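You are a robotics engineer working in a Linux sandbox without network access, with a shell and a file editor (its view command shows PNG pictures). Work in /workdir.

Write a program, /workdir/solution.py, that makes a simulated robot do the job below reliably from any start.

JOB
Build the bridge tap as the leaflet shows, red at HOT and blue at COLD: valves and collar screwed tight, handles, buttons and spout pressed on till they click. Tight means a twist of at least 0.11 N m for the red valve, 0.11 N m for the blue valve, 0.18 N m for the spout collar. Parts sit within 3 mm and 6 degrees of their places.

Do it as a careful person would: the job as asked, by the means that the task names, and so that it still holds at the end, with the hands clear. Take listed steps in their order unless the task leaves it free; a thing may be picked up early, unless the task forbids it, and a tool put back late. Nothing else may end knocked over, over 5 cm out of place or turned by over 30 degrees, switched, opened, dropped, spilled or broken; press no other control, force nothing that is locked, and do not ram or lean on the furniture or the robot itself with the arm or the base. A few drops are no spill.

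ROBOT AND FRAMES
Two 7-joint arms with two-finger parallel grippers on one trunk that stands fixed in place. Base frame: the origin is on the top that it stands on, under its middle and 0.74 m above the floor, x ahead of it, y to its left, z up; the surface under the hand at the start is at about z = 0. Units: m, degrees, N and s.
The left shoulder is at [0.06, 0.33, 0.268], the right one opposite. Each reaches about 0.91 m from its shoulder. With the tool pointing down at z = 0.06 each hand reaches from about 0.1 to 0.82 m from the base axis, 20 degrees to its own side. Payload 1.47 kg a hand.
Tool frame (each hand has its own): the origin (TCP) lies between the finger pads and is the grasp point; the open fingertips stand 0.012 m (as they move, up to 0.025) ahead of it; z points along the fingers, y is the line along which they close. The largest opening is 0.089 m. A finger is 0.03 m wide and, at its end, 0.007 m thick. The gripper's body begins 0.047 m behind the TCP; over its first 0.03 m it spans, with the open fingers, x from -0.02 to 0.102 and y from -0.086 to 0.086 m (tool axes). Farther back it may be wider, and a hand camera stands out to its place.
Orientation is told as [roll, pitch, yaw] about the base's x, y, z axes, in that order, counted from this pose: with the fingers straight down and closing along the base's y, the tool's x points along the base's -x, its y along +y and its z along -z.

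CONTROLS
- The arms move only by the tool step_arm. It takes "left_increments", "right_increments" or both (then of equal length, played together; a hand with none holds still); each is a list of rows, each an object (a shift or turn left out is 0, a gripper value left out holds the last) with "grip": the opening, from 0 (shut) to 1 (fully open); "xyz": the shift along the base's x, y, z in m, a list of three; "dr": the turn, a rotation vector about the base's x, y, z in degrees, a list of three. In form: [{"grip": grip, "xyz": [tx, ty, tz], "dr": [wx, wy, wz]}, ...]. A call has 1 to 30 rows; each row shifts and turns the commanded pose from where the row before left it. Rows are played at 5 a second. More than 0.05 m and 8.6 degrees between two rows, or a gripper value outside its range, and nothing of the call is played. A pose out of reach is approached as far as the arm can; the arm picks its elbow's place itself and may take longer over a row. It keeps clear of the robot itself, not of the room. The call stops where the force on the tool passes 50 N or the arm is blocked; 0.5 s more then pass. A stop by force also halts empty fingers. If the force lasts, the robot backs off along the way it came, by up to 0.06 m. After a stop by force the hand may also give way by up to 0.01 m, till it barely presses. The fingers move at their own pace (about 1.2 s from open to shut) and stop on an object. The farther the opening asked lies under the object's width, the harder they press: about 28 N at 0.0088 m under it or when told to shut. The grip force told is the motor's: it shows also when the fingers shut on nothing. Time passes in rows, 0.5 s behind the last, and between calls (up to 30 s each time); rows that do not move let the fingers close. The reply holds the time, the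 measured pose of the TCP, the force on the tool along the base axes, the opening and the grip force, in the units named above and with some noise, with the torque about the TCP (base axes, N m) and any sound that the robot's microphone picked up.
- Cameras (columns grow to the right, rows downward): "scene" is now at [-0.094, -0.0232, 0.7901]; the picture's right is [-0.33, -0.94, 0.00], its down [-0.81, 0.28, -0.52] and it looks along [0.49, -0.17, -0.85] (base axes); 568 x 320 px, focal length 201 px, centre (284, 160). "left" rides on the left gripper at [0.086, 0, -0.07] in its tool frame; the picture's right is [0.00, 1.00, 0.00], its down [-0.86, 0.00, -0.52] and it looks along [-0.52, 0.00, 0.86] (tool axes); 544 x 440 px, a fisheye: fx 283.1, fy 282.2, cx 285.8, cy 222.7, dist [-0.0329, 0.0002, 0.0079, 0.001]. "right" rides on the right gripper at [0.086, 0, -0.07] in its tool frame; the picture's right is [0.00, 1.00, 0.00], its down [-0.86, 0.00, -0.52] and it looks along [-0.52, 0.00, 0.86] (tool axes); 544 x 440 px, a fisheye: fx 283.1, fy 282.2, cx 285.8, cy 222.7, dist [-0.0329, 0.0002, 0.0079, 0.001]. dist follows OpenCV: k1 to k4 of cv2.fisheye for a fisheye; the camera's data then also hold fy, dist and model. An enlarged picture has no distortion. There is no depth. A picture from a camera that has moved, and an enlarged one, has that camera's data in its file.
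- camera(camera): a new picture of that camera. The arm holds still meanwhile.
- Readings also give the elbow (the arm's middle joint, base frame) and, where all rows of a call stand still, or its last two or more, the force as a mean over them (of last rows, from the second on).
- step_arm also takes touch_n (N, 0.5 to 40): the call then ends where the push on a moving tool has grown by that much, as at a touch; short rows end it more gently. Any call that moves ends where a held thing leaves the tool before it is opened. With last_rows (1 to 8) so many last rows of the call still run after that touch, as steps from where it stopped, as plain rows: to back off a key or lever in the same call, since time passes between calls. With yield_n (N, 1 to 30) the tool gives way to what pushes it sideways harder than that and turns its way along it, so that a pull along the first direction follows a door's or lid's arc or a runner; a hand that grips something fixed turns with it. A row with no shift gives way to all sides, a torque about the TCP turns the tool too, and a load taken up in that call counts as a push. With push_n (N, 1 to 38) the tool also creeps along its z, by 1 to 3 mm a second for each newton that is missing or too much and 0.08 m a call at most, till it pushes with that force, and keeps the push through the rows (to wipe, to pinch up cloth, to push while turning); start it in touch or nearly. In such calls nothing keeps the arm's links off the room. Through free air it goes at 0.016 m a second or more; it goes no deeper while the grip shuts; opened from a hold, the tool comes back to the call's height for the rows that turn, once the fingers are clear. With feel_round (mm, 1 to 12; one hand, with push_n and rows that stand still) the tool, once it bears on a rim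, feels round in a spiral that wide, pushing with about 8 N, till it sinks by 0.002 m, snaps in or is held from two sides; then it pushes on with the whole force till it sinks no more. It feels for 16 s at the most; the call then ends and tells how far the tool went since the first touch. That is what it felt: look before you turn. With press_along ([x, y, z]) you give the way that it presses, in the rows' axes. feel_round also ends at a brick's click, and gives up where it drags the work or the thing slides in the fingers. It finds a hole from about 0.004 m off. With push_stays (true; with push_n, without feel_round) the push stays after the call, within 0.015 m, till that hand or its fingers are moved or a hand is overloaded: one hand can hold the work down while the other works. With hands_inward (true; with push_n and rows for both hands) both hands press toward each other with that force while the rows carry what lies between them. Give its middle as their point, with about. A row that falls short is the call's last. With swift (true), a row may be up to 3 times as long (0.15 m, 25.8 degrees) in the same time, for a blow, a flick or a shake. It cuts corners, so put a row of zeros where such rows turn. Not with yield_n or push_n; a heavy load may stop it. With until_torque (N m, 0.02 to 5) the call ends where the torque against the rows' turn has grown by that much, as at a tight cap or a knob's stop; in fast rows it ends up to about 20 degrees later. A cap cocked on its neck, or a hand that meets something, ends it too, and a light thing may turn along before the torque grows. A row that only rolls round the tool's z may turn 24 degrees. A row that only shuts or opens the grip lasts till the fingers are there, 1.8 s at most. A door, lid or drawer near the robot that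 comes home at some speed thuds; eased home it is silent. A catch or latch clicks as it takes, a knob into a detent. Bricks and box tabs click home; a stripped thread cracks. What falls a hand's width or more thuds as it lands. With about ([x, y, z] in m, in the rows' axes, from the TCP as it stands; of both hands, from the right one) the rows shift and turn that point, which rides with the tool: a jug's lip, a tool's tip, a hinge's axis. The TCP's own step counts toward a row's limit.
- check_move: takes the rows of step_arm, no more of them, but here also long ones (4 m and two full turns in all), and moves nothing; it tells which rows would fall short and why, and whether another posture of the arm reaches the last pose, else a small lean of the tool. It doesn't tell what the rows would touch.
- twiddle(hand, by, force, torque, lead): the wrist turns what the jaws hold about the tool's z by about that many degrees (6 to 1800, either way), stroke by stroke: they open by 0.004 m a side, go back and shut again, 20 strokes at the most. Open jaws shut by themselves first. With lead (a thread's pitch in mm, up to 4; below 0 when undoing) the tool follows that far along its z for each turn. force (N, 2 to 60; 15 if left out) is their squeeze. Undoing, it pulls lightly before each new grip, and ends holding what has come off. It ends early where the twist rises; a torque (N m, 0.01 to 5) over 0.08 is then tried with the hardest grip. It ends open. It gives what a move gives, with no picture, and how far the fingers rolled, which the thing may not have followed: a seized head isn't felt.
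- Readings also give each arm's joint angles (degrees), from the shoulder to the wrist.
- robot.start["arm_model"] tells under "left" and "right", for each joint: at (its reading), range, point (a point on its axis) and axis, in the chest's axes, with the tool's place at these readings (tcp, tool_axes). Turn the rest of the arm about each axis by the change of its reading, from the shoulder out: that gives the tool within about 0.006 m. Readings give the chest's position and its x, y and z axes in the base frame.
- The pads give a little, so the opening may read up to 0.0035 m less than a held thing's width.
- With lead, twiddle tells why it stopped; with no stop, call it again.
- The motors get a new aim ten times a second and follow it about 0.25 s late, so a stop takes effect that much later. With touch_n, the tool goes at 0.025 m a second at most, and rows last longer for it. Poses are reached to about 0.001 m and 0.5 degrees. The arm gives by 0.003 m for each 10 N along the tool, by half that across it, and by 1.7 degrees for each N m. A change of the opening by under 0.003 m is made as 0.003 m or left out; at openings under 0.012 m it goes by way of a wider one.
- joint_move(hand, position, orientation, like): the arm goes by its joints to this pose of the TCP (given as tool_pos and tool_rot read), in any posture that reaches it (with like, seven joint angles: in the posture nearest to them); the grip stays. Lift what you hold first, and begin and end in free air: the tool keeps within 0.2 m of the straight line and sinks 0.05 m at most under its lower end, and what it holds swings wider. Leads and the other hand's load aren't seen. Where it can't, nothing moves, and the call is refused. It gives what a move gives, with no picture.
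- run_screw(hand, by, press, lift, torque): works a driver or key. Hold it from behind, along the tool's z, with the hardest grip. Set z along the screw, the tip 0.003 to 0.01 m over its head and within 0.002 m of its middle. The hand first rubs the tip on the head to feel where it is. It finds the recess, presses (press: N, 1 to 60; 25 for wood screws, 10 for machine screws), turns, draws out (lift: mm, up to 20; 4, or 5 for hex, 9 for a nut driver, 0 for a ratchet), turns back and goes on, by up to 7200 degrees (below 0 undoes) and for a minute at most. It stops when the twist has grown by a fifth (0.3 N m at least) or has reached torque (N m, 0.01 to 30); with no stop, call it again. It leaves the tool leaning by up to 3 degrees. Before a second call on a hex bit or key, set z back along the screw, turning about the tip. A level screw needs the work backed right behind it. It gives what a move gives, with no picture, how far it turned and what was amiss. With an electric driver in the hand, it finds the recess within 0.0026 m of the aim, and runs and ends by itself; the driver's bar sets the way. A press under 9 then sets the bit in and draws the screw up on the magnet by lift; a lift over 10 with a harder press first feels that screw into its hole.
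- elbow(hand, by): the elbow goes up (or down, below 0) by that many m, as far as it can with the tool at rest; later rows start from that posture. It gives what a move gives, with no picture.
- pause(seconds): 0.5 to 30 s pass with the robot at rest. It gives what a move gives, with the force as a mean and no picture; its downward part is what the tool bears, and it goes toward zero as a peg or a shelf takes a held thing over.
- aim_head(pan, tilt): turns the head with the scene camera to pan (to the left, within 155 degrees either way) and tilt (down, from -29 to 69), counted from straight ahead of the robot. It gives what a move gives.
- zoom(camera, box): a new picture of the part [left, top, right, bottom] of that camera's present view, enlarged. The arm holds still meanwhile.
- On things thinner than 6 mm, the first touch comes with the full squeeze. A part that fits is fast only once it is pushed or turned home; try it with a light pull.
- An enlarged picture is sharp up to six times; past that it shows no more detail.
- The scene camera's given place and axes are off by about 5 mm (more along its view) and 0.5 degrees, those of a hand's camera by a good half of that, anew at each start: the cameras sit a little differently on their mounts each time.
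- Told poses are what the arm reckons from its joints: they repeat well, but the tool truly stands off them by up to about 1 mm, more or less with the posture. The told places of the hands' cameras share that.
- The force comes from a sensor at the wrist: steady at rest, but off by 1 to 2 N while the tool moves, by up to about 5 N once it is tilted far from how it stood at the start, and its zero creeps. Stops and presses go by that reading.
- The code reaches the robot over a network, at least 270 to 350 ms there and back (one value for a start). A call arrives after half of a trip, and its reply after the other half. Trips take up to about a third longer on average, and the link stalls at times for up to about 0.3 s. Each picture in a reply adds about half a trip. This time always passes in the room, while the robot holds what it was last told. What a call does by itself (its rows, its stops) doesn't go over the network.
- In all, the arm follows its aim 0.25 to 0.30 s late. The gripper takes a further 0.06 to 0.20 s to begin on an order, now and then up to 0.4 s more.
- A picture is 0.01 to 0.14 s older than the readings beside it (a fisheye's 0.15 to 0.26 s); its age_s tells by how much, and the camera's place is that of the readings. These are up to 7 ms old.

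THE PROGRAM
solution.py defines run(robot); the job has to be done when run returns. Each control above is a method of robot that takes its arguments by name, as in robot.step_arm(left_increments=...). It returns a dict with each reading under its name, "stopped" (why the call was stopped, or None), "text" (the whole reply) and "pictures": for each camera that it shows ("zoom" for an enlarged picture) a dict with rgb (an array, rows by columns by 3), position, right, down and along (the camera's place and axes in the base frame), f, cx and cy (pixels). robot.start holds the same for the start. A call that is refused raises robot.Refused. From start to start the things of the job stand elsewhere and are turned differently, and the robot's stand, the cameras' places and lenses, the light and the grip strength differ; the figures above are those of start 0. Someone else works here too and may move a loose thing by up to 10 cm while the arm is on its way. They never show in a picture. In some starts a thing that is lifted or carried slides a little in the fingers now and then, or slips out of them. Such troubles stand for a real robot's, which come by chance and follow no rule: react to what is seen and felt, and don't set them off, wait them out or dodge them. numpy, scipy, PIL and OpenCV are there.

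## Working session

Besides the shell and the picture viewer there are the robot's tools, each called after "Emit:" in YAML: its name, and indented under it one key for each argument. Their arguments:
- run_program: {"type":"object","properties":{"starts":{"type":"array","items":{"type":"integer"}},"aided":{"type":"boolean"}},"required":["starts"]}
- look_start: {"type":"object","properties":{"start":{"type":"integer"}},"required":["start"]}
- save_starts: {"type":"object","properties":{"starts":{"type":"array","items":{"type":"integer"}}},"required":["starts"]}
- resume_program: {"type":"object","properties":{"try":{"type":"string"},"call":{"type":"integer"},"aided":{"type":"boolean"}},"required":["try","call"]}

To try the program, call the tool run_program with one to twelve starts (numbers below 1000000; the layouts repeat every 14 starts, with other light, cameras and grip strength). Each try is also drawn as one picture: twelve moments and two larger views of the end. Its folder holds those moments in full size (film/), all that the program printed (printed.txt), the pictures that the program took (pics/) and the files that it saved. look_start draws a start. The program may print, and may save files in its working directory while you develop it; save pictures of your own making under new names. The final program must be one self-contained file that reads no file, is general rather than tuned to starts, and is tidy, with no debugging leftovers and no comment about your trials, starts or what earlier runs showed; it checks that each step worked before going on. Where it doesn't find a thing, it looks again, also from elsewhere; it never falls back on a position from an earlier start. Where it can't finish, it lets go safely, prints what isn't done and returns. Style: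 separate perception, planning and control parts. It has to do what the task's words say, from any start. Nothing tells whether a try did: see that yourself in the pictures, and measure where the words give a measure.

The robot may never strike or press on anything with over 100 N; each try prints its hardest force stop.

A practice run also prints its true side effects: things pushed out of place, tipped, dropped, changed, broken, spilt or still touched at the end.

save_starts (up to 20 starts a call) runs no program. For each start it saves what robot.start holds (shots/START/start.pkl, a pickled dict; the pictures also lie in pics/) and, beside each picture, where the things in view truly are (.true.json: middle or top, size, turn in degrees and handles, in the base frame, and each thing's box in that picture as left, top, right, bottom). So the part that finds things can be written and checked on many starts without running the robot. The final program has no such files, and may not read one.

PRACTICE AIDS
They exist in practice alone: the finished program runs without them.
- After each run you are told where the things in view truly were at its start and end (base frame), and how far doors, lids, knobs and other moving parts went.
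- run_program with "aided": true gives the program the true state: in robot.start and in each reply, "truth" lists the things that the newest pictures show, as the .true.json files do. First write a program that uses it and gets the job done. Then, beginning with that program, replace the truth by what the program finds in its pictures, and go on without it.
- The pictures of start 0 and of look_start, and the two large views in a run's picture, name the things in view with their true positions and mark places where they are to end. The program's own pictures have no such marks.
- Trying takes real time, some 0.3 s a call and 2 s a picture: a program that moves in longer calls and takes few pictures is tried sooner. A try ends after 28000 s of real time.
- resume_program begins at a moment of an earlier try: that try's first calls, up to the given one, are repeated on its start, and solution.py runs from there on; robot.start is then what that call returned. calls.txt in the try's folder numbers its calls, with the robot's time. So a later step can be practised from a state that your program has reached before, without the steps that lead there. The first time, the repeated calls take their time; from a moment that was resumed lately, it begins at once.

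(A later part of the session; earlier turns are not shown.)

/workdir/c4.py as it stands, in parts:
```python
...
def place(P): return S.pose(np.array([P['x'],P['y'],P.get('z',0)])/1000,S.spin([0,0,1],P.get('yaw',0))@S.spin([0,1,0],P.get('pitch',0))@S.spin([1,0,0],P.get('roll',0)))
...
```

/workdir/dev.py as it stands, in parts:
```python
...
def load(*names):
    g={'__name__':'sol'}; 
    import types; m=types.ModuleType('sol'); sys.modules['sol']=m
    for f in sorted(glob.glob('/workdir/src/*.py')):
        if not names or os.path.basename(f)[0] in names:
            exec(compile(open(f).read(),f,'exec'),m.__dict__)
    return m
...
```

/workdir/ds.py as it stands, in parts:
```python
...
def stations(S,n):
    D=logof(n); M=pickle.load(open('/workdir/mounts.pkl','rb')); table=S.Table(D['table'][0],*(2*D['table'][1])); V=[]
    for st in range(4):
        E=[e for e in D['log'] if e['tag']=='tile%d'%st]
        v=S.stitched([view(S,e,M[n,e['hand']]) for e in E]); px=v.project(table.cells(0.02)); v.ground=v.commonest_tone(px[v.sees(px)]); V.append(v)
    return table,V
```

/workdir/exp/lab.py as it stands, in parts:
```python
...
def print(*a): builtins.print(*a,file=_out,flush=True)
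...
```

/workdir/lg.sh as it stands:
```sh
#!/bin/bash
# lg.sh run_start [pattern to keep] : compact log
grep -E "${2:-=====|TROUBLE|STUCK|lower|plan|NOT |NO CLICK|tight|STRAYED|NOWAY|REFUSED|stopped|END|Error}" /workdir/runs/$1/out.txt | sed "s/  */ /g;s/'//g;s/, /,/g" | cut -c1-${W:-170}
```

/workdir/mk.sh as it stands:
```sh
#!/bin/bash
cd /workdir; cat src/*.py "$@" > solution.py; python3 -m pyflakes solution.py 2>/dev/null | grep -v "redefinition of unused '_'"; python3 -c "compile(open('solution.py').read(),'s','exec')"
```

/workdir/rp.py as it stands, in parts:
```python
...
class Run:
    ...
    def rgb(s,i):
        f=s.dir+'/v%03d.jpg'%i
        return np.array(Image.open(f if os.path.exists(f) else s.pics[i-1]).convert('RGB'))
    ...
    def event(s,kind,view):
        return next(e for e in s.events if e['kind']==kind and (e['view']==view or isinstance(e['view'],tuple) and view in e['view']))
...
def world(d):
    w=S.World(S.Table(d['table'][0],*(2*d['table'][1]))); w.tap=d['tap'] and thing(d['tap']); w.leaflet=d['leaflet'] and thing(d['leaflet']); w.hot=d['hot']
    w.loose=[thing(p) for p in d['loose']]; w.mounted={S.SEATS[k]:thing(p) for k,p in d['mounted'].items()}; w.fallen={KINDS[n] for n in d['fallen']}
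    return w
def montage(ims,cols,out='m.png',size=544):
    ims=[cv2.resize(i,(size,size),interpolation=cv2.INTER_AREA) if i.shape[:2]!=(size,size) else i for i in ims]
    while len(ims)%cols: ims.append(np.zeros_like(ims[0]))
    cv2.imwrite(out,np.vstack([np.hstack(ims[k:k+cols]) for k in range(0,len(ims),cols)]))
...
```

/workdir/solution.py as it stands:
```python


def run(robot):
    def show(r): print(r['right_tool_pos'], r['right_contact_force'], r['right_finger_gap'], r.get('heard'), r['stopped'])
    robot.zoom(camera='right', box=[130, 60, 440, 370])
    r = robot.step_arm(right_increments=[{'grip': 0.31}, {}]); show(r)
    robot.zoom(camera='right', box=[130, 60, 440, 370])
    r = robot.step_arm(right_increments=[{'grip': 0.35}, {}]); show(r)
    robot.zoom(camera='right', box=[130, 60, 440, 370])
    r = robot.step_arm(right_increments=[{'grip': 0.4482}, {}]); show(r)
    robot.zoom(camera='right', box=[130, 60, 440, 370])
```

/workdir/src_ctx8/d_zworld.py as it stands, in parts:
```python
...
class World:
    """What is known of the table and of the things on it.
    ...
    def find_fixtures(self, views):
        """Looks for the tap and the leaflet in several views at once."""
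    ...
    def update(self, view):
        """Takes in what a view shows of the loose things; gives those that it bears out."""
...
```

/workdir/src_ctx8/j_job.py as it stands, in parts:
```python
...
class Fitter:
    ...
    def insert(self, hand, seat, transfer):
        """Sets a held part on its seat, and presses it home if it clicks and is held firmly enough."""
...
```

```bash
cd /workdir && cat src/e_arm.py | sed -n 1,201p
```

```text
# ======================================================================
# PLANNING
# ======================================================================

MOST_LEAN_BACK = 68
# Postures with the arm in an upright plane and the tool pointing down, high over the table.
POISED = np.array([(0, -38, 0, 122, 0, 94, 0), (0, -15, 0, 105, 0, 88, 0)], float)


def screws(points, axes, degrees):
    """The motions (n x 7 x 4 x 4) that turn by these angles about the joints' axes."""
    R = Rotation.from_rotvec((axes * np.radians(degrees)[..., None]).reshape(-1, 3)).as_matrix()
    T = np.tile(np.eye(4), degrees.shape + (1, 1))
    T[..., :3, :3] = R.reshape(degrees.shape + (3, 3))
    T[..., :3, 3] = points - (T[..., :3, :3] @ points[..., None])[..., 0]
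    return T


class Arm:
    """The kinematics of one arm. A posture is a row of seven joint angles in degrees."""

    def __init__(self, model, chest):
        self.points = apply(chest, model["point"])
        self.axes = unit(np.array(model["axis"]) @ chest[:3, :3].T)
        self.home = chest @ pose(model["tcp"], axes_from(model["tool_axes"][2], model["tool_axes"][0]))
        back = self.frames(-np.array([model["at"]]))[0]
        self.points = np.array([apply(T, p) for T, p in zip(back, self.points)])
        self.axes = np.array([T[:3, :3] @ a for T, a in zip(back, self.axes)])
        self.home = back[7] @ self.home
        self.low, self.high = np.array(model["range"]).T
        self.low[1] = max(self.low[1], -MOST_LEAN_BACK)
        self.shoulder = self.points[0]
        self.sense, self.roll = np.sign(self.axes[0, 2]), np.sign(self.axes[6] @ self.home[:3, 2])
        mirror = (1, -np.sign(self.shoulder[1]), 1)
        links = [(link, beads(np.multiply(a, mirror), np.multiply(b, mirror), r)) for link, a, b, r in LINK_COVER]
        self.link = np.concatenate([np.full(len(spheres), link) for link, spheres in links])
        self.cover = np.vstack([spheres for _, spheres in links]) + np.r_[self.shoulder, 0]

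    def frames(self, Q):
        """For each posture, the motion of each link away from the all-zero posture."""
        steps = screws(self.points, self.axes, np.asarray(Q, float))
        F = [np.tile(np.eye(4), (len(Q), 1, 1))]
        for k in range(7):
            F.append(F[-1] @ steps[:, k])
        return np.stack(F, 1)

    def tool(self, Q):
        return self.frames(Q)[:, 7] @ self.home

    def slack(self, Q):
        """How far the joint nearest to one of its limits is from it."""
        return np.minimum(Q - self.low, self.high - Q).min(-1)

    def strain(self, Q):
        """A measure of how awkward postures are: near a limit or a dead point, or far from elbow-up."""
        ease = np.linalg.svd(self.jacobian(Q)[1], compute_uv=False)[:, -1]
        return (np.maximum(1 - self.slack(Q) / 30, 0) ** 2 * 2 + np.maximum(1 - ease / 0.08, 0) ** 2 * 4
                + (Q[:, 2] / 80) ** 2 + (Q[:, 4] / 240) ** 2)

    def spheres(self, posture, gap):
        """The cover of the whole arm and its gripper."""
        F, hand = self.frames([posture]), hand_cover(gap)
        hand = hand[(hand[:, 3] > 0.009) | (np.arange(len(hand)) % 4 == 0)]
        return np.vstack([place_cover(F, self.cover, self.link)[0],
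                          np.c_[apply(F[0, 7] @ self.home, hand[:, :3]), hand[:, 3]]])

    def jacobian(self, Q):
        F = self.frames(Q)
        T = F[:, 7] @ self.home
        axes = (F[:, :7, :3, :3] @ self.axes[..., None])[..., 0]
        points = (F[:, :7, :3, :3] @ self.points[..., None])[..., 0] + F[:, :7, :3, 3]
        return T, np.concatenate([np.cross(axes, T[:, None, :3, 3] - points), 0.3 * axes], 2).transpose(0, 2, 1)

    def solve(self, goals, Q, rounds=30, ease=0.0):
        """Postures near Q that put the tool at the goals, and which of them do.

        With ease, the spare freedom is used to draw the joints away from their limits.
        """
        Q = np.array(Q, float)
        goals = np.broadcast_to(goals, (len(Q), 4, 4))
        for step in range(rounds + 1):
            T, J = self.jacobian(Q)
            turn = Rotation.from_matrix(goals[:, :3, :3] @ T[:, :3, :3].transpose(0, 2, 1)).as_rotvec()
            error = np.c_[goals[:, :3, 3] - T[:, :3, 3], 0.3 * turn]
            size = np.linalg.norm(error, axis=1)
            if step == rounds or (not ease and size.max(initial=0) < 1e-4):
                return Q, size < 5e-4
            push = np.clip(self.low + 25 - Q, 0, 30) - np.clip(Q - self.high + 25, 0, 30)
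            push = np.radians(push) * (ease if step < rounds - 6 else 0)
            damping = (1e-5 + 0.05 * size ** 2)[:, None, None] * np.eye(6)
            rest = error[..., None] - J @ push[..., None]
            Jt = J.transpose(0, 2, 1)
            move = np.degrees(push + (Jt @ np.linalg.solve(J @ Jt + damping, rest))[..., 0])
            Q += move / np.maximum(1, np.abs(move).max(1, keepdims=True) / 25)
            if ease:
                Q[:, ::2] = wrap(Q[:, ::2])
                Q[:, 1::2] = np.clip(Q[:, 1::2], self.low[1::2], self.high[1::2])

    def poised(self, bearings):
        """The poised postures, turned to each of these compass angles: 2 x n x 7."""
        return POISED[:, None] + np.outer(wrap(self.sense * np.asarray(bearings)), np.eye(7)[0])

    def bearing(self, posture):
        """The compass angle of the wrist from the shoulder."""
        return heading(apply(self.frames([posture])[0, 5], self.points[5]) - self.shoulder)

    def seeds(self, goal):
        """Elbow-up postures that face the goal, to start the search from."""
        towards = heading(goal[:3, 3] - 0.2 * goal[:3, 2] - self.shoulder)
        near = apart(goal[:3, 3], self.shoulder) < 0.42
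        wrists = ((0, 60), (90, 60), (-90, 60), (170, -50), (-170, -50), (0, -30))
        Q = np.array([[self.sense * (towards + swing), -35 if near else 10, -self.sense * swing,
                       150 if near else 110, roll, bend, 0]
                      for swing in (0, -50, 50) for roll, bend in wrists], float)
        T = self.tool(Q)
        twist = np.arctan2(T[:, :3, 1] @ goal[:3, 0], T[:, :3, 0] @ goal[:3, 0])
        Q[:, 6] = np.degrees(twist) * self.roll
        Q[:, ::2] = wrap(Q[:, ::2])
        return Q


# Capsules that cover the right arm in its all-zero posture: link, both ends and radius,
# in mm from the shoulder. The left arm is its mirror image.
LINK_COVER = (
    (0, (0, 0, -250), (0, 0, -110), 52), (0, (0, 0, -275), (0, 0, -275), 66), (0, (-60, 0, -235), (-85, 0, -235), 30),
    (1, (0, 0, -100), (0, 0, -20), 51), (1, (0, -14, 0), (0, 30, 0), 53),
    (2, (0, 72, -5), (0, 72, 110), 51), (2, (0, 60, 110), (0, 0, 110), 50), (2, (0, 0, 110), (0, 0, 180), 47),
    (3, (0, 0, 180), (10, 10, 245), 46), (3, (10, 10, 245), (52, 25, 293), 47), (3, (52, 25, 293), (52, -40, 293), 49),
    (4, (52, -66, 293), (-22, -66, 372), 49), (4, (-22, -60, 372), (-22, -5, 378), 47),
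    (4, (-25, 0, 378), (-25, 0, 480), 42),
    (5, (-25, -3, 480), (-25, -52, 565), 39), (5, (-25, -52, 565), (-25, -54, 640), 39),
    (6, (-25, -15, 635), (-25, 15, 635), 42), (6, (-25, 0, 640), (-101, 0, 632), 43),
    (6, (-60, 0, 662), (-60, 0, 662), 43), (6, (-101, 0, 635), (-101, 0, 745), 41))


def beads(start, end, radius, spacing=0.7):
    """Spheres (x, y, z, radius in m) along a capsule that is given in mm."""
    count = 1 + int(np.ceil(np.linalg.norm(np.subtract(end, start)) / (radius * spacing)))
    return np.c_[np.linspace(start, end, count), np.full(count, radius)] * MM


def cover_of(shape, place):
    """Spheres around a shape that stands at this pose."""
    spheres = []
    for T, half, corner in shape.blocks:
        radius, length = np.hypot(*half[:2]) + corner, max(half[2] - corner / 2, 0)
        ends = apply(place @ T, [UP * length, -UP * length]) / MM
        spheres.append(beads(*ends, 1.12 * radius / MM, spacing=1.5))
    return np.vstack(spheres)


def finger_cover(gap):
    """Spheres that cover the ends of the fingers at an opening, in the tool frame."""
    half, tip = gap / 2 / MM, fingertip(gap) / MM
    return np.vstack([beads((x, side * (half + 3.5), tip - 3.8), (x, side * (half + 3.5), tip - 30), 4.0, spacing=1.4)
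                      for side in (-1, 1) for x in (-12.5, -4, 4, 12.5)])


def hand_cover(gap):
    """Spheres that cover the gripper at an opening, in the tool frame."""
    half, tip = gap / 2 / MM, fingertip(gap) / MM
    swing = np.arcsin((half - 9) / 55) + 0.4
    capsules = [((89, 0, -79), (89, 0, -79), 23), ((75, 0, -90), (40, 0, -115), 10),
                ((-46, 0, -82), (-46, 0, -98), 22), ((0, -14, -112), (0, 14, -112), 38),
                ((0, -42, -146), (0, 42, -146), 15), ((0, -18, -82), (0, 18, -82), 33),
                ((0, -26, -62), (0, 26, -62), 23)]
    for side in (-1, 1):
        knee = (0, side * (35 + 44 * np.sin(swing)), -91 + 44 * np.cos(swing))
        capsules += [((0, side * (half + 6), tip - 19), (0, side * (half + 10), tip - 44), 9.5),
                     ((0, side * (half + 12), tip - 48), knee, 14), (knee, (0, side * 35, -91), 13)]
    return np.vstack([beads(*capsule, spacing=1.4) for capsule in capsules] + [finger_cover(gap)])


def carried(spheres, poses):
    """The spheres (n x m x 4) at each of n poses."""
    moved = np.tile(spheres, (len(poses), 1, 1))
    moved[..., :3] = apply(poses, spheres[:, :3])
    return moved


def place_cover(frames, cover, link):
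    """The spheres of a cover (n x m x 4) for n sets of link motions."""
    spheres = np.tile(cover, (len(frames), 1, 1))
    for k in np.unique(link):
        spheres[:, link == k] = carried(cover[link == k], frames[:, k])
    return spheres


def between(a, b):
    """For each set of spheres in a, the least distance to the spheres b (one set, or one for each)."""
    p, q = a[..., :3], np.swapaxes(b[..., :3], -1, -2)
    squares = (p ** 2).sum(-1)[..., None] + (q ** 2).sum(-2)[..., None, :] - 2 * p @ q
    return (np.sqrt(np.abs(squares)) - a[..., 3:] - b[..., None, :, 3]).min((-1, -2))


# Roughly how far the arm's end moves for each degree of each joint.
JOINT_SWEEP = np.radians([0.55, 0.55, 0.45, 0.5, 0.25, 0.28, 0.1])
# The robot refuses to bring its own links nearer to each other than about this.
OWN_MARGIN = 0.018
```

```bash
cd /workdir && W=200 ./lg.sh 026_start9 . | head -40; echo; W=200 ./lg.sh 026_start8 . | head; cat runs/026_start8/printed.txt | head; tail -3 runs/026_start8/calls.txt; cat rp.py; cat t22.py
```

```text
 25.7 mount [0.4 0.4 -0.6][0.1 -0.0 -0.0] 0.89
 54.9 mount [3.0 0.5 -3.8][-0.0 -0.0 0.0] 0.95
 54.9 fixtures ([231.1 -252.3],np.float64(-0.1),1) [571.5 -218.8]
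 54.9 view (4,5,6,7) 1.3s valve block 1.66,spout block 0.44,valve shroud 1.82,spout collar 1.76,cross handle 1.54,red button 1.90,cross handle 1.51,blue button 1.82,blue valve 1.57,red valve 1.55 | mi
 54.9 view (11,12,13,14) 0.8s spout block 1.51,spout 1.65,valve shroud 1.87,valve shroud 1.86,spout collar 1.86,red button 1.79,nylon bush 1.68 | missing 
 54.9 ===== red valve at HOT call 40
 68.9 view 15 0.8s valve block 1.78,blue valve 1.71,red valve 1.66,red button 1.88 | missing 
 68.9 TROUBLE the red valve cannot be reached [install,bring,choose] call 44
 94.7 align 16 [-0.8 1.1] -> [230.5 -161.3] yaw -0.07 rise -3.0 share 0.75
 94.7 on_seat 16 None 0.15 0.80
 102.7 view 17 0.8s valve block 1.71,blue valve 1.64,red valve 1.61 | missing 
 102.7 TROUBLE the red valve cannot be reached [install,bring,choose] call 59
 116.9 align 18 [0.2 1.0] -> [230.7 -160.3] yaw -0.01 rise -1.5 share 0.73
 116.9 on_seat 18 None 0.12 0.67
 126.5 view 19 1.0s valve block 1.66,red valve 1.65,blue valve 1.65,red button 1.84,blue button 1.72 | missing 
 126.5 TROUBLE the red valve cannot be reached [install,bring,choose] call 70
 141.8 align 20 [-0.1 -0.8] -> [230.6 -161.1] yaw 0.00 rise -3.1 share 0.71
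 141.8 on_seat 20 None 0.15 0.79
 149.8 view 21 0.7s valve block 1.75,blue valve 1.65,red valve 1.63 | missing 
 149.8 TROUBLE the red valve cannot be reached [install,bring,choose] call 81
 162.5 align 22 [1.3 0.9] -> [231.9 -160.2] yaw 0.03 rise -1.2 share 0.62
 162.5 on_seat 22 None 0.15 0.71
 167.7 view 23 0.9s valve block 1.76,blue valve 1.63,red valve 1.62 | missing 
 167.7 TROUBLE the red valve cannot be reached [install,bring,choose] call 91
 181.2 align 24 [-1.6 0.1] -> [230.4 -160.2] yaw 0.04 rise -0.9 share 0.60
 181.2 on_seat 24 None 0.14 0.67
 192.3 view 25 1.2s valve block 1.66,red valve 1.66,blue valve 1.64,red button 1.83,blue button 1.74 | missing 
 192.3 TROUBLE the red valve cannot be reached [install,bring,choose] call 103
 207.7 align 26 [0.4 -1.2] -> [230.8 -161.4] yaw 0.06 rise -3.2 share 0.77
 207.7 on_seat 26 None 0.17 0.81
 215.1 view 27 1.1s valve block 1.66,red valve 1.66,blue valve 1.63,red button 1.85,blue button 1.73 | missing 
 215.1 TROUBLE the red valve cannot be reached [install,bring,choose] call 115
 234.1 END troubles 7

 22.9 mount [-2.3 1.1 -2.8][0.0 -0.0 -0.0] 0.98
 50.5 mount [-1.3 -0.1 -3.3][-0.0 -0.0 0.1] 0.99
 50.5 fixtures None [548.3 -20.8]
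43 64.1 s zoom
44 64.6 s zoom
45 65.1 s zoom
"""offline replay of a run's views"""
import glob,pickle,numpy as np,cv2,sys,os,re
from PIL import Image
from dev import *
S=load()
KINDS={k.name:k for k in S.BLOCKS+S.PARTS+(S.TAP,S.LEAFLET)}
class Run:
    def __init__(s,name):
        s.dir=sorted(glob.glob('/workdir/runs/*%s'%name))[-1] if not os.path.isdir('/workdir/runs/'+name) else '/workdir/runs/'+name
        d=pickle.load(open(s.dir+'/log.pkl','rb')); s.meta={v['id']:v for v in d['views']}; s.events=d['events']
        s.pics=sorted(glob.glob(s.dir+'/pics/*_zoom.png'),key=lambda f:int(os.path.basename(f).split('_')[0]))
    def rgb(s,i):
        f=s.dir+'/v%03d.jpg'%i
        return np.array(Image.open(f if os.path.exists(f) else s.pics[i-1]).convert('RGB'))
    def view(s,i):
        if isinstance(i,tuple): return S.stitched([s.view(k) for k in i])
        m=s.meta[i]
        v=S.View(dict(rgb=s.rgb(i),f=m['f'],cx=m['cx'],cy=m['cy']),m['camera'],m['body'],[(S.fingers_shape(m['gap']),m['tool'])]); v.id=i
        return v
    def event(s,kind,view):
        return next(e for e in s.events if e['kind']==kind and (e['view']==view or isinstance(e['view'],tuple) and view in e['view']))
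def thing(p): return S.Thing(KINDS[p[0]],p[1].copy(),p[2])
def world(d):
    w=S.World(S.Table(d['table'][0],*(2*d['table'][1]))); w.tap=d['tap'] and thing(d['tap']); w.leaflet=d['leaflet'] and thing(d['leaflet']); w.hot=d['hot']
    w.loose=[thing(p) for p in d['loose']]; w.mounted={S.SEATS[k]:thing(p) for k,p in d['mounted'].items()}; w.fallen={KINDS[n] for n in d['fallen']}
    return w
def montage(ims,cols,out='m.png',size=544):
    ims=[cv2.resize(i,(size,size),interpolation=cv2.INTER_AREA) if i.shape[:2]!=(size,size) else i for i in ims]
    while len(ims)%cols: ims.append(np.zeros_like(ims[0]))
    cv2.imwrite(out,np.vstack([np.hstack(ims[k:k+cols]) for k in range(0,len(ims),cols)]))
def show(r,i,overlay=True):
    ev=[e for e in r.events if e['view']==i or isinstance(e['view'],tuple) and i in e['view']]
    v=r.view(ev[0]['view'] if ev else i); im=draw(S,v,[],gamma=0.8); held=[]
    for e in ev if overlay else []:
        if e['kind']=='held':
            t,sh=S.in_fingers(v,thing(e['thing']),v.screens[0][1]); held=[t.screen]; draw(S,v,[t.screen],col=(255,255,0),im=im)
        if e['kind']=='align':
            w=world(e['world']); seat=S.SEATS[e['seat']]; sc=[(seat.kind.shape,p) for p in e['screens']]
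            z,_=w.align(v,seat,sc); bb=[(t.kind.shape,S.raised(t.place,z)) for t in w.built]; draw(S,v,bb,bb+sc,im=im)
        if e['kind']=='on_seat':
            w=world(e['world']); t=w.on_seat(v,S.SEATS[e['seat']],e['rise']); draw(S,v,[t.screen] if t else [],[x.screen for x in w.built],col=(255,0,255),im=im)
        if e['kind']=='update':
            w=world(e['world']); draw(S,v,[t.screen for t in w.loose],col=(0,0,255),im=im); won=w.update(v); draw(S,v,[t.screen for t in won+w.fixed],im=im)
    cv2.putText(im,str(i),(5,20),0,0.7,(0,255,255),2)
    return im
if __name__=='__main__':
    a=sys.argv[1:]; plain='-p' in a; a=[x for x in a if x!='-p']; ims=[]
    for x in a:
        if not x.isdigit(): r=Run(x)
        else: ims.append(show(r,int(x),not plain))
    montage(ims,min(3,len(ims)) if len(ims)!=4 else 2)
"""planning on the true layouts with the real Crew/Fitter"""
from ds import *; import time,types
np.set_printoptions(precision=2,suppress=True,linewidth=220)
S=load(); TAPS={**{n:(0.23,-0.05,0) for n in (1,4,6,10)},**{n:(0.23,-0.25,0) for n in (2,7,9,11,12,13)},5:(0.23,-0.15,0),**{n:(0.3394,-0.297,45) for n in (0,3,8)}}
def setup(n):
    c=S.Crew(types.SimpleNamespace(start=pickle.load(open(f'shots/{n}/start.pkl','rb')))); w=c.world
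    TT=true_things(S,n); w.leaflet=[t for t in TT if t.kind is S.LEAFLET][0]; w.loose=[S.Thing(t.kind,t.place,1.5) for t in TT if t is not w.leaflet]
    x,y,a=TAPS[n]; w.tap=S.Thing(S.TAP,S.pose((x,y,0),S.spin(S.UP,a))); w.hot=1
    for h in c.hands: put(h,c.berths[h])
    return c,S.Fitter(c)
def put(h,q): h.link.readings[h.side+'_joint angles']=list(q)
EX=[0]; _ex=S.Space.shortest
def ex(s,*a): EX[0]+=1; return _ex(s,*a)
S.Space.shortest=ex
def go(c,h,q,gap,load=None):
    put(h.other,c.berths[h.other]); EX[0]=0
    way=c.space(h,gap,None,load).route(h.joints,q,c.rng); s='NOWAY' if way is None else ('R%d/'%EX[0] if EX[0]>1 else '')+'%d:'%len(way)+'%.1f'%sum(np.abs(b-a)@S.JOINT_SWEEP for a,b in zip(way,way[1:]))
    put(h,q); F=h.arm.frames([q])[0]
    return '%s %s'%(str(np.round(q).astype(int)).replace('  ',' ').replace('  ',' '),s)
if __name__=='__main__':
  ONLY=os.environ.get('ONLY','')
  for n in [int(a) for a in sys.argv[1:]]:
    c,f=setup(n); w=c.world; print('--',n,'berths',[np.round(c.berths[h]).astype(int) for h in c.hands])
    for seat in S.SEATS:
      th=w.known(seat.kind)[0]; moved=False
      for rep in range(3 if ONLY in seat.name and (ONLY!='valve' or seat.pitch) else 0):
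        t0=time.time(); h,tr,direct=f.choose(th,seat); dt=time.time()-t0
        a=go(c,h,tr.posture,tr.gap); w.forget(th); hgt=seat.carried
        goal,q,_=S.plan_placing(c.space(h,tr.gap),h.joints,tr.grasp,tr.goals,seat.mouth+S.CLEAR-hgt if direct else S.HOVER)
        b=go(c,h,q,tr.hold.width,S.cover_of(th.kind.shape,S.inverse(tr.grasp)))
        print('%-11s'%seat.kind.name[:11],th.middle[:2],h.side[0],'D' if direct else 'RELAY','%.1f'%tr.cost,'%.0f/%.0f'%(S.angle((th.place@tr.grasp)[:3,2],-S.UP),S.angle((goal@tr.grasp)[:3,2],-S.UP)),'%.0fs'%dt,a,'->',b,flush=True)
        if direct: break
        th=S.Thing(th.kind,goal); w.loose.append(th); f.setbacks.update({(seat,x,False):3 for x in c.hands})
      w.forget(th); w.mounted[seat]=S.Thing(seat.kind,w.seat_pose(seat,seat.home))
```

```bash
cd /workdir && export OMP_NUM_THREADS=1 OPENBLAS_NUM_THREADS=1 && ./mk.sh && python3 rp.py 026_start9 15 17 19 && python3 - <<'E'
from rp import *
import json
r=Run('026_start9'); e=r.event('update',17); w=world(e['world'])
for t in w.loose: print(t.kind.name, (t.middle*1000).round(1), t.place[:3,2].round(2), t.place[:3,0].round(2))
for f in glob.glob('shots/9/pics/*scene*.true.json')+glob.glob('shots/9/*scene*.true.json'):
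    d=json.load(open(f)); 
    for x in (d if isinstance(d,list) else d.get('things',d)):
        if 'valve' in str(x) and 'shroud' not in str(x): print(x)
E
```

```text
valve block [180.  -18.4  10. ] [0. 0. 1.] [-0.4   0.91  0.  ]
blue valve [218.2   1.4  12. ] [ 0.27 -0.96 -0.03] [ 0.48  0.16 -0.86]
red valve [161.  -69.   12.1] [-0.43  0.9  -0.02] [-0.46 -0.24 -0.86]
red index button [ 319.4 -153.4    7.8] [0. 0. 1.] [1. 0. 0.]
spout block [ 371.  -604.9   20. ] [0. 0. 1.] [0.55 0.83 0.  ]
swan neck spout [ 359.  -622.4   92.4] [-0.02 -0.01  1.  ] [-0.55 -0.83 -0.02]
valve shroud [  89.  -721.    15.5] [0. 0. 1.] [1. 0. 0.]
valve shroud [ 420.  -499.    15.5] [0. 0. 1.] [1. 0. 0.]
spout collar [ 182.5 -481.7   12.6] [0. 0. 1.] [1. 0. 0.]
nylon bush [ 116.  -631.7   12.5] [0. 0. 1.] [1. 0. 0.]
cross handle [371.5  76.6  11. ] [0. 0. 1.] [0.43 0.9  0.  ]
cross handle [222.1 136.2  11. ] [0. 0. 1.] [0.72 0.69 0.  ]
blue index button [313.8  -8.5   7.8] [0. 0. 1.] [1. 0. 0.]
{'name': 'red valve', 'centre': [0.161, -0.067, 0.014], 'size': [0.028, 0.024, 0.066], 'yaw': -154.0, 'tilt': 90, 'foot_top_z': [-0.003, 0.031], 'box': [250, 206, 264, 223]}
{'name': 'blue valve', 'centre': [0.218, 0.003, 0.012], 'size': [0.028, 0.024, 0.066], 'yaw': 15.0, 'tilt': 90, 'foot_top_z': [0.0, 0.024], 'box': [224, 205, 240, 219]}
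{'name': 'valve block', 'centre': [0.18, -0.017, 0.01], 'size': [0.11, 0.05, 0.02], 'yaw': -66.0, 'tilt': 0, 'foot_top_z': [0.0, 0.02], 'box': [226, 201, 257, 234]}
```

View /workdir/m.png

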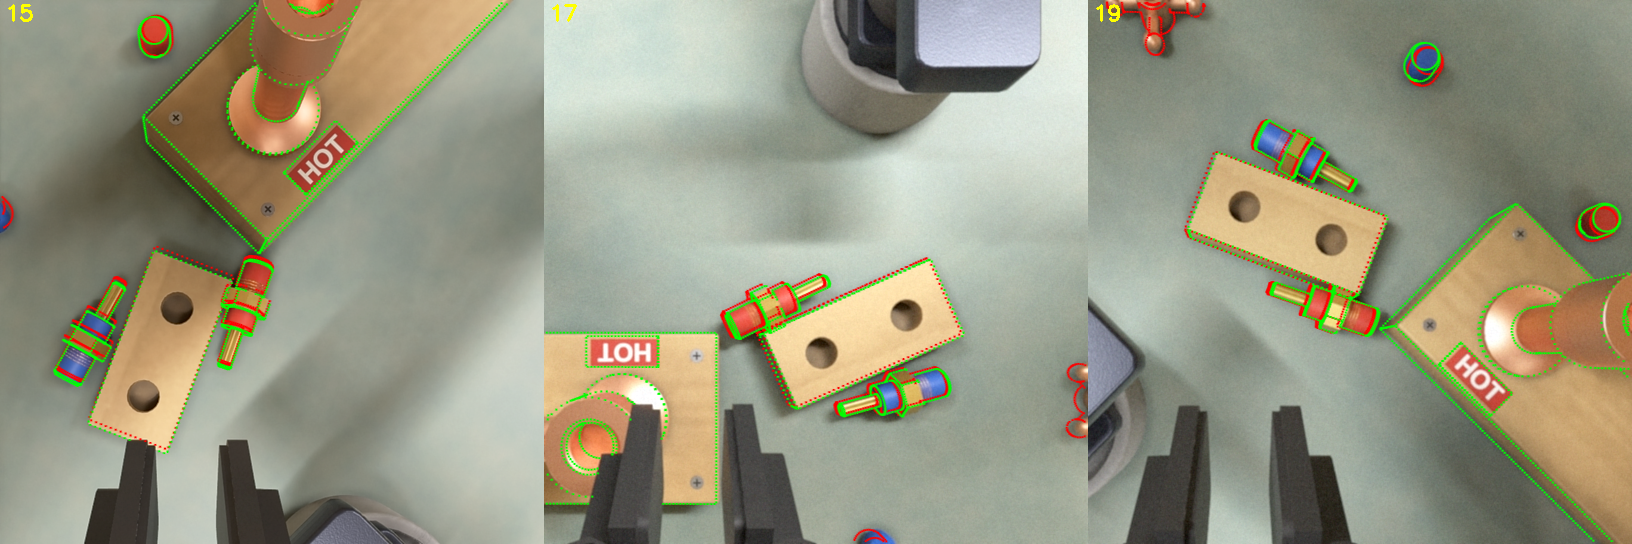

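```bash
cd /workdir && export OMP_NUM_THREADS=1 OPENBLAS_NUM_THREADS=1 && ONLY=valve python3 t22.py 9 2>&1 | cut -c1-150; grep -n "def true_things" -A22 ds.py; cat t10.py | head -40; grep -n "class Obstacles" -B12 -A32 src/b_room.py
```

```text
-- 9 berths [array([-35, -15,   0, 105,   0,  88,   0]), array([-110,  -15,    0,  105,    0,   88,    0])]
red valve   [ 0.16 -0.07] l D 5.7 30/90 5s [ 87 15 4 126 -33 59 49] 4:2.1 -> [ 38 32 1 115 81 95 32] 5:1.8
blue valve  [0.22 0.  ] l RELAY 1.0 0/0 1s [ 62 -3 0 150 0 33 77] 4:2.0 -> [ 50 24 0 113 0 44 50] 4:1.2
blue valve  [ 0.39 -0.08] l D 1.9 15/75 1s [ 55 30 -1 100 -9 63 -31] 2:0.5 -> [ 58 38 -1 94 90 67 -130] 5:1.3
14:def true_things(S,n):
15-    K=kinds(S); out=[]; seen=[]
16-    for t in truth(n):
17-        k=K[t['name']]; c=np.array(t['centre']); R=S.spin(S.UP,t['yaw'])
18-        if k in (S.RED_VALVE,S.BLUE_VALVE):
19-            R=R@S.spin((1,0,0),t['tilt']); T=S.pose(c-R[:,2]*0.033,R)
20-        elif k is S.SPOUT:
21-            R=S.spin(S.UP,t['yaw']-90); T=S.pose(np.array([c[0],c[1],0.010])-R[:,0]*0.053,R@S.spin((0,1,0),2))
22-        else:
23-            if k is S.SPOUT_BLOCK: R=S.spin(S.UP,t['yaw']-90)
24-            if k is S.LEAFLET: R=S.spin(S.UP,t['yaw']+90)
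25-            T=S.pose([c[0],c[1],0],R)
26-        out.append(S.Thing(k,T))
27-    return out
28-def stations(S,n):
29-    D=logof(n); M=pickle.load(open('/workdir/mounts.pkl','rb')); table=S.Table(D['table'][0],*(2*D['table'][1])); V=[]
30-    for st in range(4):
31-        E=[e for e in D['log'] if e['tag']=='tile%d'%st]
32-        v=S.stitched([view(S,e,M[n,e['hand']]) for e in E]); px=v.project(table.cells(0.02)); v.ground=v.commonest_tone(px[v.sees(px)]); V.append(v)
33-    return table,V
from ds import *; import time
S=load(*'abcdef'); 
def check(w,TT):
    out=[]
    for th in w.loose:
        d=[(np.linalg.norm(th.middle-t.middle),S.angle(th.place[:3,2],t.place[:3,2]),S.angle(th.place[:3,0],t.place[:3,0])) for t in TT if t.kind is th.kind]
        d=min(d) if d else None
        if d and not(d[0]<0.006 and d[1]<20 and (th.kind is not S.SPOUT or d[2]<8)): out.append('WRONG %s d=%.0f a=%.0f/%.0f t=%.2f'%(th.kind.name,d[0]*1000,d[1],d[2],th.trust))
    return out+['MISS '+k.name for k in w.missing()]
for n in [int(a) for a in sys.argv[1:]]:
    table,V=stations(S,n); TT=true_things(S,n); t0=time.time(); w=S.World(table); w.find_fixtures(V[:2]); print(n,None if w.tap is None else (w.tap.place[:2,3].round(4),round(S.heading(w.tap.place[:3,0]),1),w.hot,(S.difference(w.leaflet.place,[t for t in TT if t.kind is S.LEAFLET][0].place)[[0,1,5]]*[1e3,1e3,57]).round(1)),'%.1fs'%(time.time()-t0))
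    for k,v in enumerate(V):
        t0=time.time(); w.update(v)
        if k: print('   ',k,'%.1fs'%(time.time()-t0),check(w,TT),flush=True)
1:class Obstacles:
2-    """Rounded boxes to keep clear of."""
3-
4-    def __init__(self, blocks):
5-        places, halves, corners = (np.array(column) for column in zip(*blocks))
6-        self.centres, self.axes, self.halves, self.corners = places[:, :3, 3], places[:, :3, :3], halves, corners
7-        self.radii = np.linalg.norm(halves, axis=1) + corners
8-
9-    def clearance(self, spheres, far=0.04):
10-        """How far each sphere is from the nearest box; far at the most."""
11-        flat = spheres.reshape(-1, 4)
12-        low, high = (flat[:, :3] - flat[:, 3:]).min(0, initial=9), (flat[:, :3] + flat[:, 3:]).max(0, initial=-9)
13-        near = np.flatnonzero(np.linalg.norm(np.clip(self.centres, low, high) - self.centres, axis=1) < self.radii + far)
14-        i, k = np.nonzero(cdist(flat[:, :3], self.centres[near]) < flat[:, 3:] + self.radii[near] + far)
15-        k = near[k]
16-        q = np.abs(np.einsum("ni,nij->nj", flat[i, :3] - self.centres[k], self.axes[k])) - self.halves[k]
17-        side = np.hypot(*np.maximum(q[:, :2], 0).T) + np.minimum(q[:, :2].max(1), 0) - self.corners[k]
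18-        gap = np.hypot(np.maximum(side, 0), np.maximum(q[:, 2], 0)) + np.minimum(np.maximum(side, q[:, 2]), 0)
19-        least = np.full(len(flat), far)
20-        np.minimum.at(least, i, gap - flat[i, 3])
21-        return least.reshape(spheres.shape[:-1])
22-
23-
24-class Table:
25-    """The table top: x runs towards the wall behind it."""
26-
27-    def __init__(self, place, depth, width):
28-        self.place, self.half = place, np.array([depth, width]) / 2
29-
30-    def inside(self, points):
31-        """How far points are within the table's edges."""
32-        return (self.half - np.abs(apply(inverse(self.place), points)[..., :2])).min(-1)
33-
```

```bash
cd /workdir && ls -la runs/026_start8 runs/026_start8/pics | head -30; cat runs/026_start8/calls.txt | tail -12; free -m
```

```text
runs/026_start8:
total 1612
drwxr-xr-x  4 agent agent    4096 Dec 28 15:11 .
drwxr-xr-x 56 agent agent    4096 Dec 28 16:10 ..
-rw-r--r--  1 agent agent     788 Jan  1  1970 calls.txt
drwxr-xr-x  2 agent agent    4096 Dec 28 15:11 film
-rw-r--r--  1 agent agent 1475782 Jan  1  1970 film.png
-rw-r--r--  1 agent agent    5684 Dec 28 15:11 moves.txt
-rw-r--r--  1 agent agent     134 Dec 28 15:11 out.txt
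drwxr-xr-x  2 agent agent    4096 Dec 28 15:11 pics
-rw-r--r--  1 agent agent       0 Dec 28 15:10 printed.txt
-rw-r--r--  1 agent agent  138659 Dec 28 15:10 solution.py

runs/026_start8/pics:
total 7672
drwxr-xr-x 2 agent agent   4096 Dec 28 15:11 .
drwxr-xr-x 4 agent agent   4096 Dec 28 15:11 ..
-rw-r--r-- 1 agent agent    271 Jan  1  1970 000_left.json
-rw-r--r-- 1 agent agent 342499 Jan  1  1970 000_left.png
-rw-r--r-- 1 agent agent    271 Jan  1  1970 000_right.json
-rw-r--r-- 1 agent agent 341424 Jan  1  1970 000_right.png
-rw-r--r-- 1 agent agent    199 Jan  1  1970 000_scene.json
-rw-r--r-- 1 agent agent 248951 Jan  1  1970 000_scene.png
-rw-r--r-- 1 agent agent    200 Jan  1  1970 010_zoom.json
-rw-r--r-- 1 agent agent 380426 Jan  1  1970 010_zoom.png
-rw-r--r-- 1 agent agent    199 Jan  1  1970 014_zoom.json
-rw-r--r-- 1 agent agent 379058 Jan  1  1970 014_zoom.png
-rw-r--r-- 1 agent agent    194 Jan  1  1970 017_zoom.json
-rw-r--r-- 1 agent agent 385579 Jan  1  1970 017_zoom.png
-rw-r--r-- 1 agent agent    196 Jan  1  1970 018_zoom.json
34 50.9 s zoom
35 52.0 s zoom
36 52.5 s zoom
37 53.0 s zoom
38 53.5 s zoom
39 59.4 s joint_move
40 62.2 s joint_move
41 63.3 s step_arm
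42 63.6 s zoom
43 64.1 s zoom
44 64.6 s zoom
45 65.1 s zoom
               total        used        free      shared  buff/cache   available
Mem:            3984         344        3524          13         346        3640
Swap:              0           0           0
```

```bash
cd /workdir && export OMP_NUM_THREADS=1 OPENBLAS_NUM_THREADS=1 && cat > t30.py <<'E'
from ds import *; import time,resource,tracemalloc
S=load()
rss=lambda: resource.getrusage(0).ru_maxrss//1024
print('load',rss())
table,V=stations(S,8); print('views',rss(),[v.rgb.shape for v in V],table.half)
for k in (2,3,4):
    w=S.World(table); t=time.time(); w.find_fixtures(V[:k]); print(k,rss(),w.tap is not None,time.time()-t)
w.update(V[0]); print(rss())
E
python3 t30.py; python3 - <<'E'
import sys; sys.path.insert(0,'/workdir')
from rp import *
import json
fs=sorted(glob.glob('runs/026_start8/pics/*_zoom.png')); print([os.path.basename(f)[:3] for f in fs])
ims=[cv2.imread(f) for f in fs]
def q(a): return np.vstack([np.hstack([a[0],a[2]]),np.hstack([a[1],a[3]])])
montage([q(ims[3:7]),q(ims[10:14]),q(ims[14:18])],3,size=560)
E
```

```text
load 89
['010', '014', '017', '018', '020', '021', '022', '035', '038', '042', '043', '044', '045', '047', '052', '053', '054', '056']Traceback (most recent call last):
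  File "/workdir/t30.py", line 5, in <module>
    table,V=stations(S,8); print('views',rss(),[v.rgb.shape for v in V],table.half)
            ~~~~~~~~^^^^^
  File "/workdir/ds.py", line 29, in stations
    D=logof(n); M=pickle.load(open('/workdir/mounts.pkl','rb')); table=S.Table(D['table'][0],*(2*D['table'][1])); V=[]
  File "/workdir/ds.py", line 9, in logof
    def logof(n,run='021'): return pickle.load(open(f'/workdir/runs/{run}_start{n}/log.pkl','rb'))
                                               ~~~~^^^^^^^^^^^^^^^^^^^^^^^^^^^^^^^^^^^^^^^^^^^^^^
FileNotFoundError: [Errno 2] No such file or directory: '/workdir/runs/021_start8/log.pkl'
```

View /workdir/m.png

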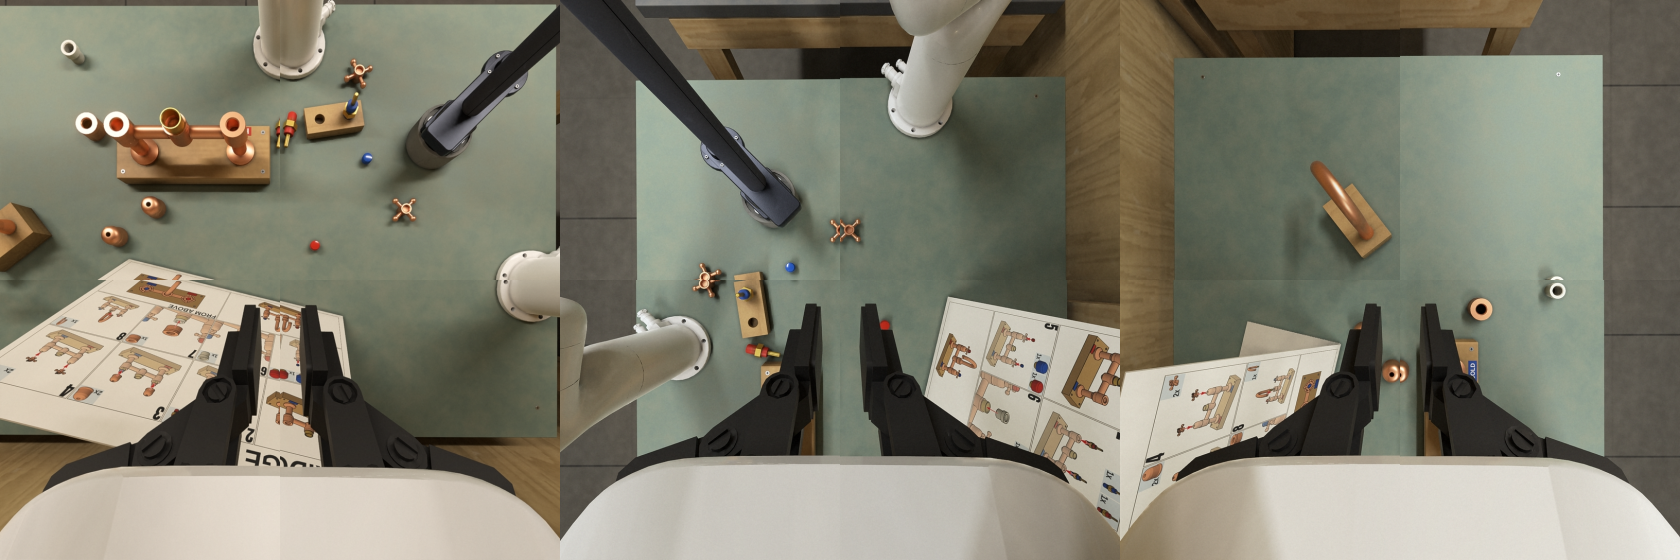

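```bash
cd /workdir && export OMP_NUM_THREADS=1 OPENBLAS_NUM_THREADS=1 && sed -i 's/stations(S,8)/stations(S,22)/' t30.py && python3 t30.py; for n in 0 1 2 3 4 5 6 7 8 9 10 11; do stat -c '%y' runs/026_start$n/solution.py runs/026_start$n/out.txt | cut -c12-19 | tr '\n' ' '; echo $n; done
```

```text
load 89
views 460 [(1059, 1057, 3), (1059, 1057, 3), (1059, 1057, 3), (1059, 1057, 3)] [0.42  0.665]
2 560 True 1.9136333465576172
3 752 True 2.0409395694732666
4 906 True 2.4777393341064453
906
15:10:43 15:31:05 0
15:10:41 15:27:01 1
15:10:51 15:44:46 2
15:10:44 15:47:56 3
15:10:34 15:27:44 4
15:10:34 15:26:43 5
15:10:55 15:47:54 6
15:10:34 15:37:57 7
15:10:33 15:11:20 8
15:10:54 15:14:11 9
15:10:44 15:26:55 10
15:10:54 15:35:42 11
```

```bash
cd /workdir && grep -h "tight after" runs/02[3-6]*/out.txt | awk '{print $4}' | tr '\n' ' '; echo; grep -hE "NOWAY|REFUSED|STRAYED" runs/026*/out.txt | sed 's/  */ /g' | cut -c1-230 | awk '!s[substr($0,8,70)]++' | head -30; grep -c . runs/026*/out.txt | tr '\n' ' '
```

```text
1082 1082 1082 1081 1082 1084 1081 1085 1082 1082 1082 1080 1078 1081 1083 1081 1082 1089 1080 1083 1079 1081 1074 1079 1084 1079 1082 1083 1091 1080 1082 1080 1082 1081 1084 
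 112.2 REFUSED joint_move was refused: it found no way there; nothing moved
1692.4 NOWAY [ 12. -47. 4. 137. 8. 105. 15.] [-115. -15. 0. 105. 0. 88. 0.] 20.2s [0.0142 0.03 ]
1692.4 NOWAY [ 12. -47. 4. 137. 8. 105. 15.] [-115. -15. 0. 105. 0. 88. 0.] 17.1s [0.0142 0.03 ]
 863.6 NOWAY [ -4. -21. -1. 144. -0. 57. -11.] [130. -37. 23. 153. -3. 88. 146.] 15.7s [0.0115 0.03 ]
1959.5 NOWAY [ -14. 18. 4. 89. 16. 98. -147.] [147. -37. 11. 147. -23. 82. 116.] 30.0s [0.03 0.03]
2113.8 NOWAY [ 44. -20. 12. 141. 151. -68. -67.] [139. -33. 11. 145. -25. 76. 111.] 17.2s [0.03 0.03]
2182.4 NOWAY [ -1. 10. -3. 113. -36. 60. 106.] [140. -11. 12. 105. -28. 95. 106.] 19.5s [0.0011 0.03 ]
2236.8 NOWAY [ -4. 19. 4. 100. -36. 66. 107.] [143. 13. 3. 74. -20. 118. 140.] 16.1s [0.0012 0.021 ]
2291.6 NOWAY [ -4. 16. 4. 105. -36. 64. 107.] [140. -11. 12. 105. -28. 95. 106.] 14.2s [0.0043 0.03 ]
 100.4 NOWAY [ 78. 17. 10. 124. -30. 36. -92.] [ 42. 9. 3. 132. -10. 51. -24.] 1.3s [0.018 0.03 ]
 504.0 NOWAY [-42. -15. -2. 105. -1. 88. 0.] [ 91. 20. 0. 118. -0. 43. -49.] 7.2s [0.03 0.0109]
 282.3 NOWAY [-61. -15. 1. 105. 0. 88. -0.] [ 74. 27. 30. 114. -59. 52. 121.] 15.3s [0.03 0.0111]
 354.0 NOWAY [ 74. 24. 31. 115. -56. 54. 119.] [-60. -15. 0. 105. 0. 88. 0.] 8.1s [0.0023 0.03 ]
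 417.6 NOWAY [144. 3. -13. 156. -17. 81. 156.] [ 83. -3. -3. 134. -43. 38. -93.] 9.2s [0.0168 0.027 ]
1808.0 NOWAY [ 74. -45. -11. 137. 160. -81. -112.] [-110. -15. 0. 105. 0. 88. 0.] 32.9s [0.0245 0.03 ]
runs/026_start0/out.txt:255 runs/026_start1/out.txt:216 runs/026_start10/out.txt:213 runs/026_start11/out.txt:263 runs/026_start2/out.txt:369 runs/026_start3/out.txt:403 runs/026_start4/out.txt:232 runs/026_start5/out.txt:202 runs/026_start6/out.txt:323 runs/026_start7/out.txt:292 runs/026_start8/out.txt:3 runs/026_start9/out.txt:33 
```

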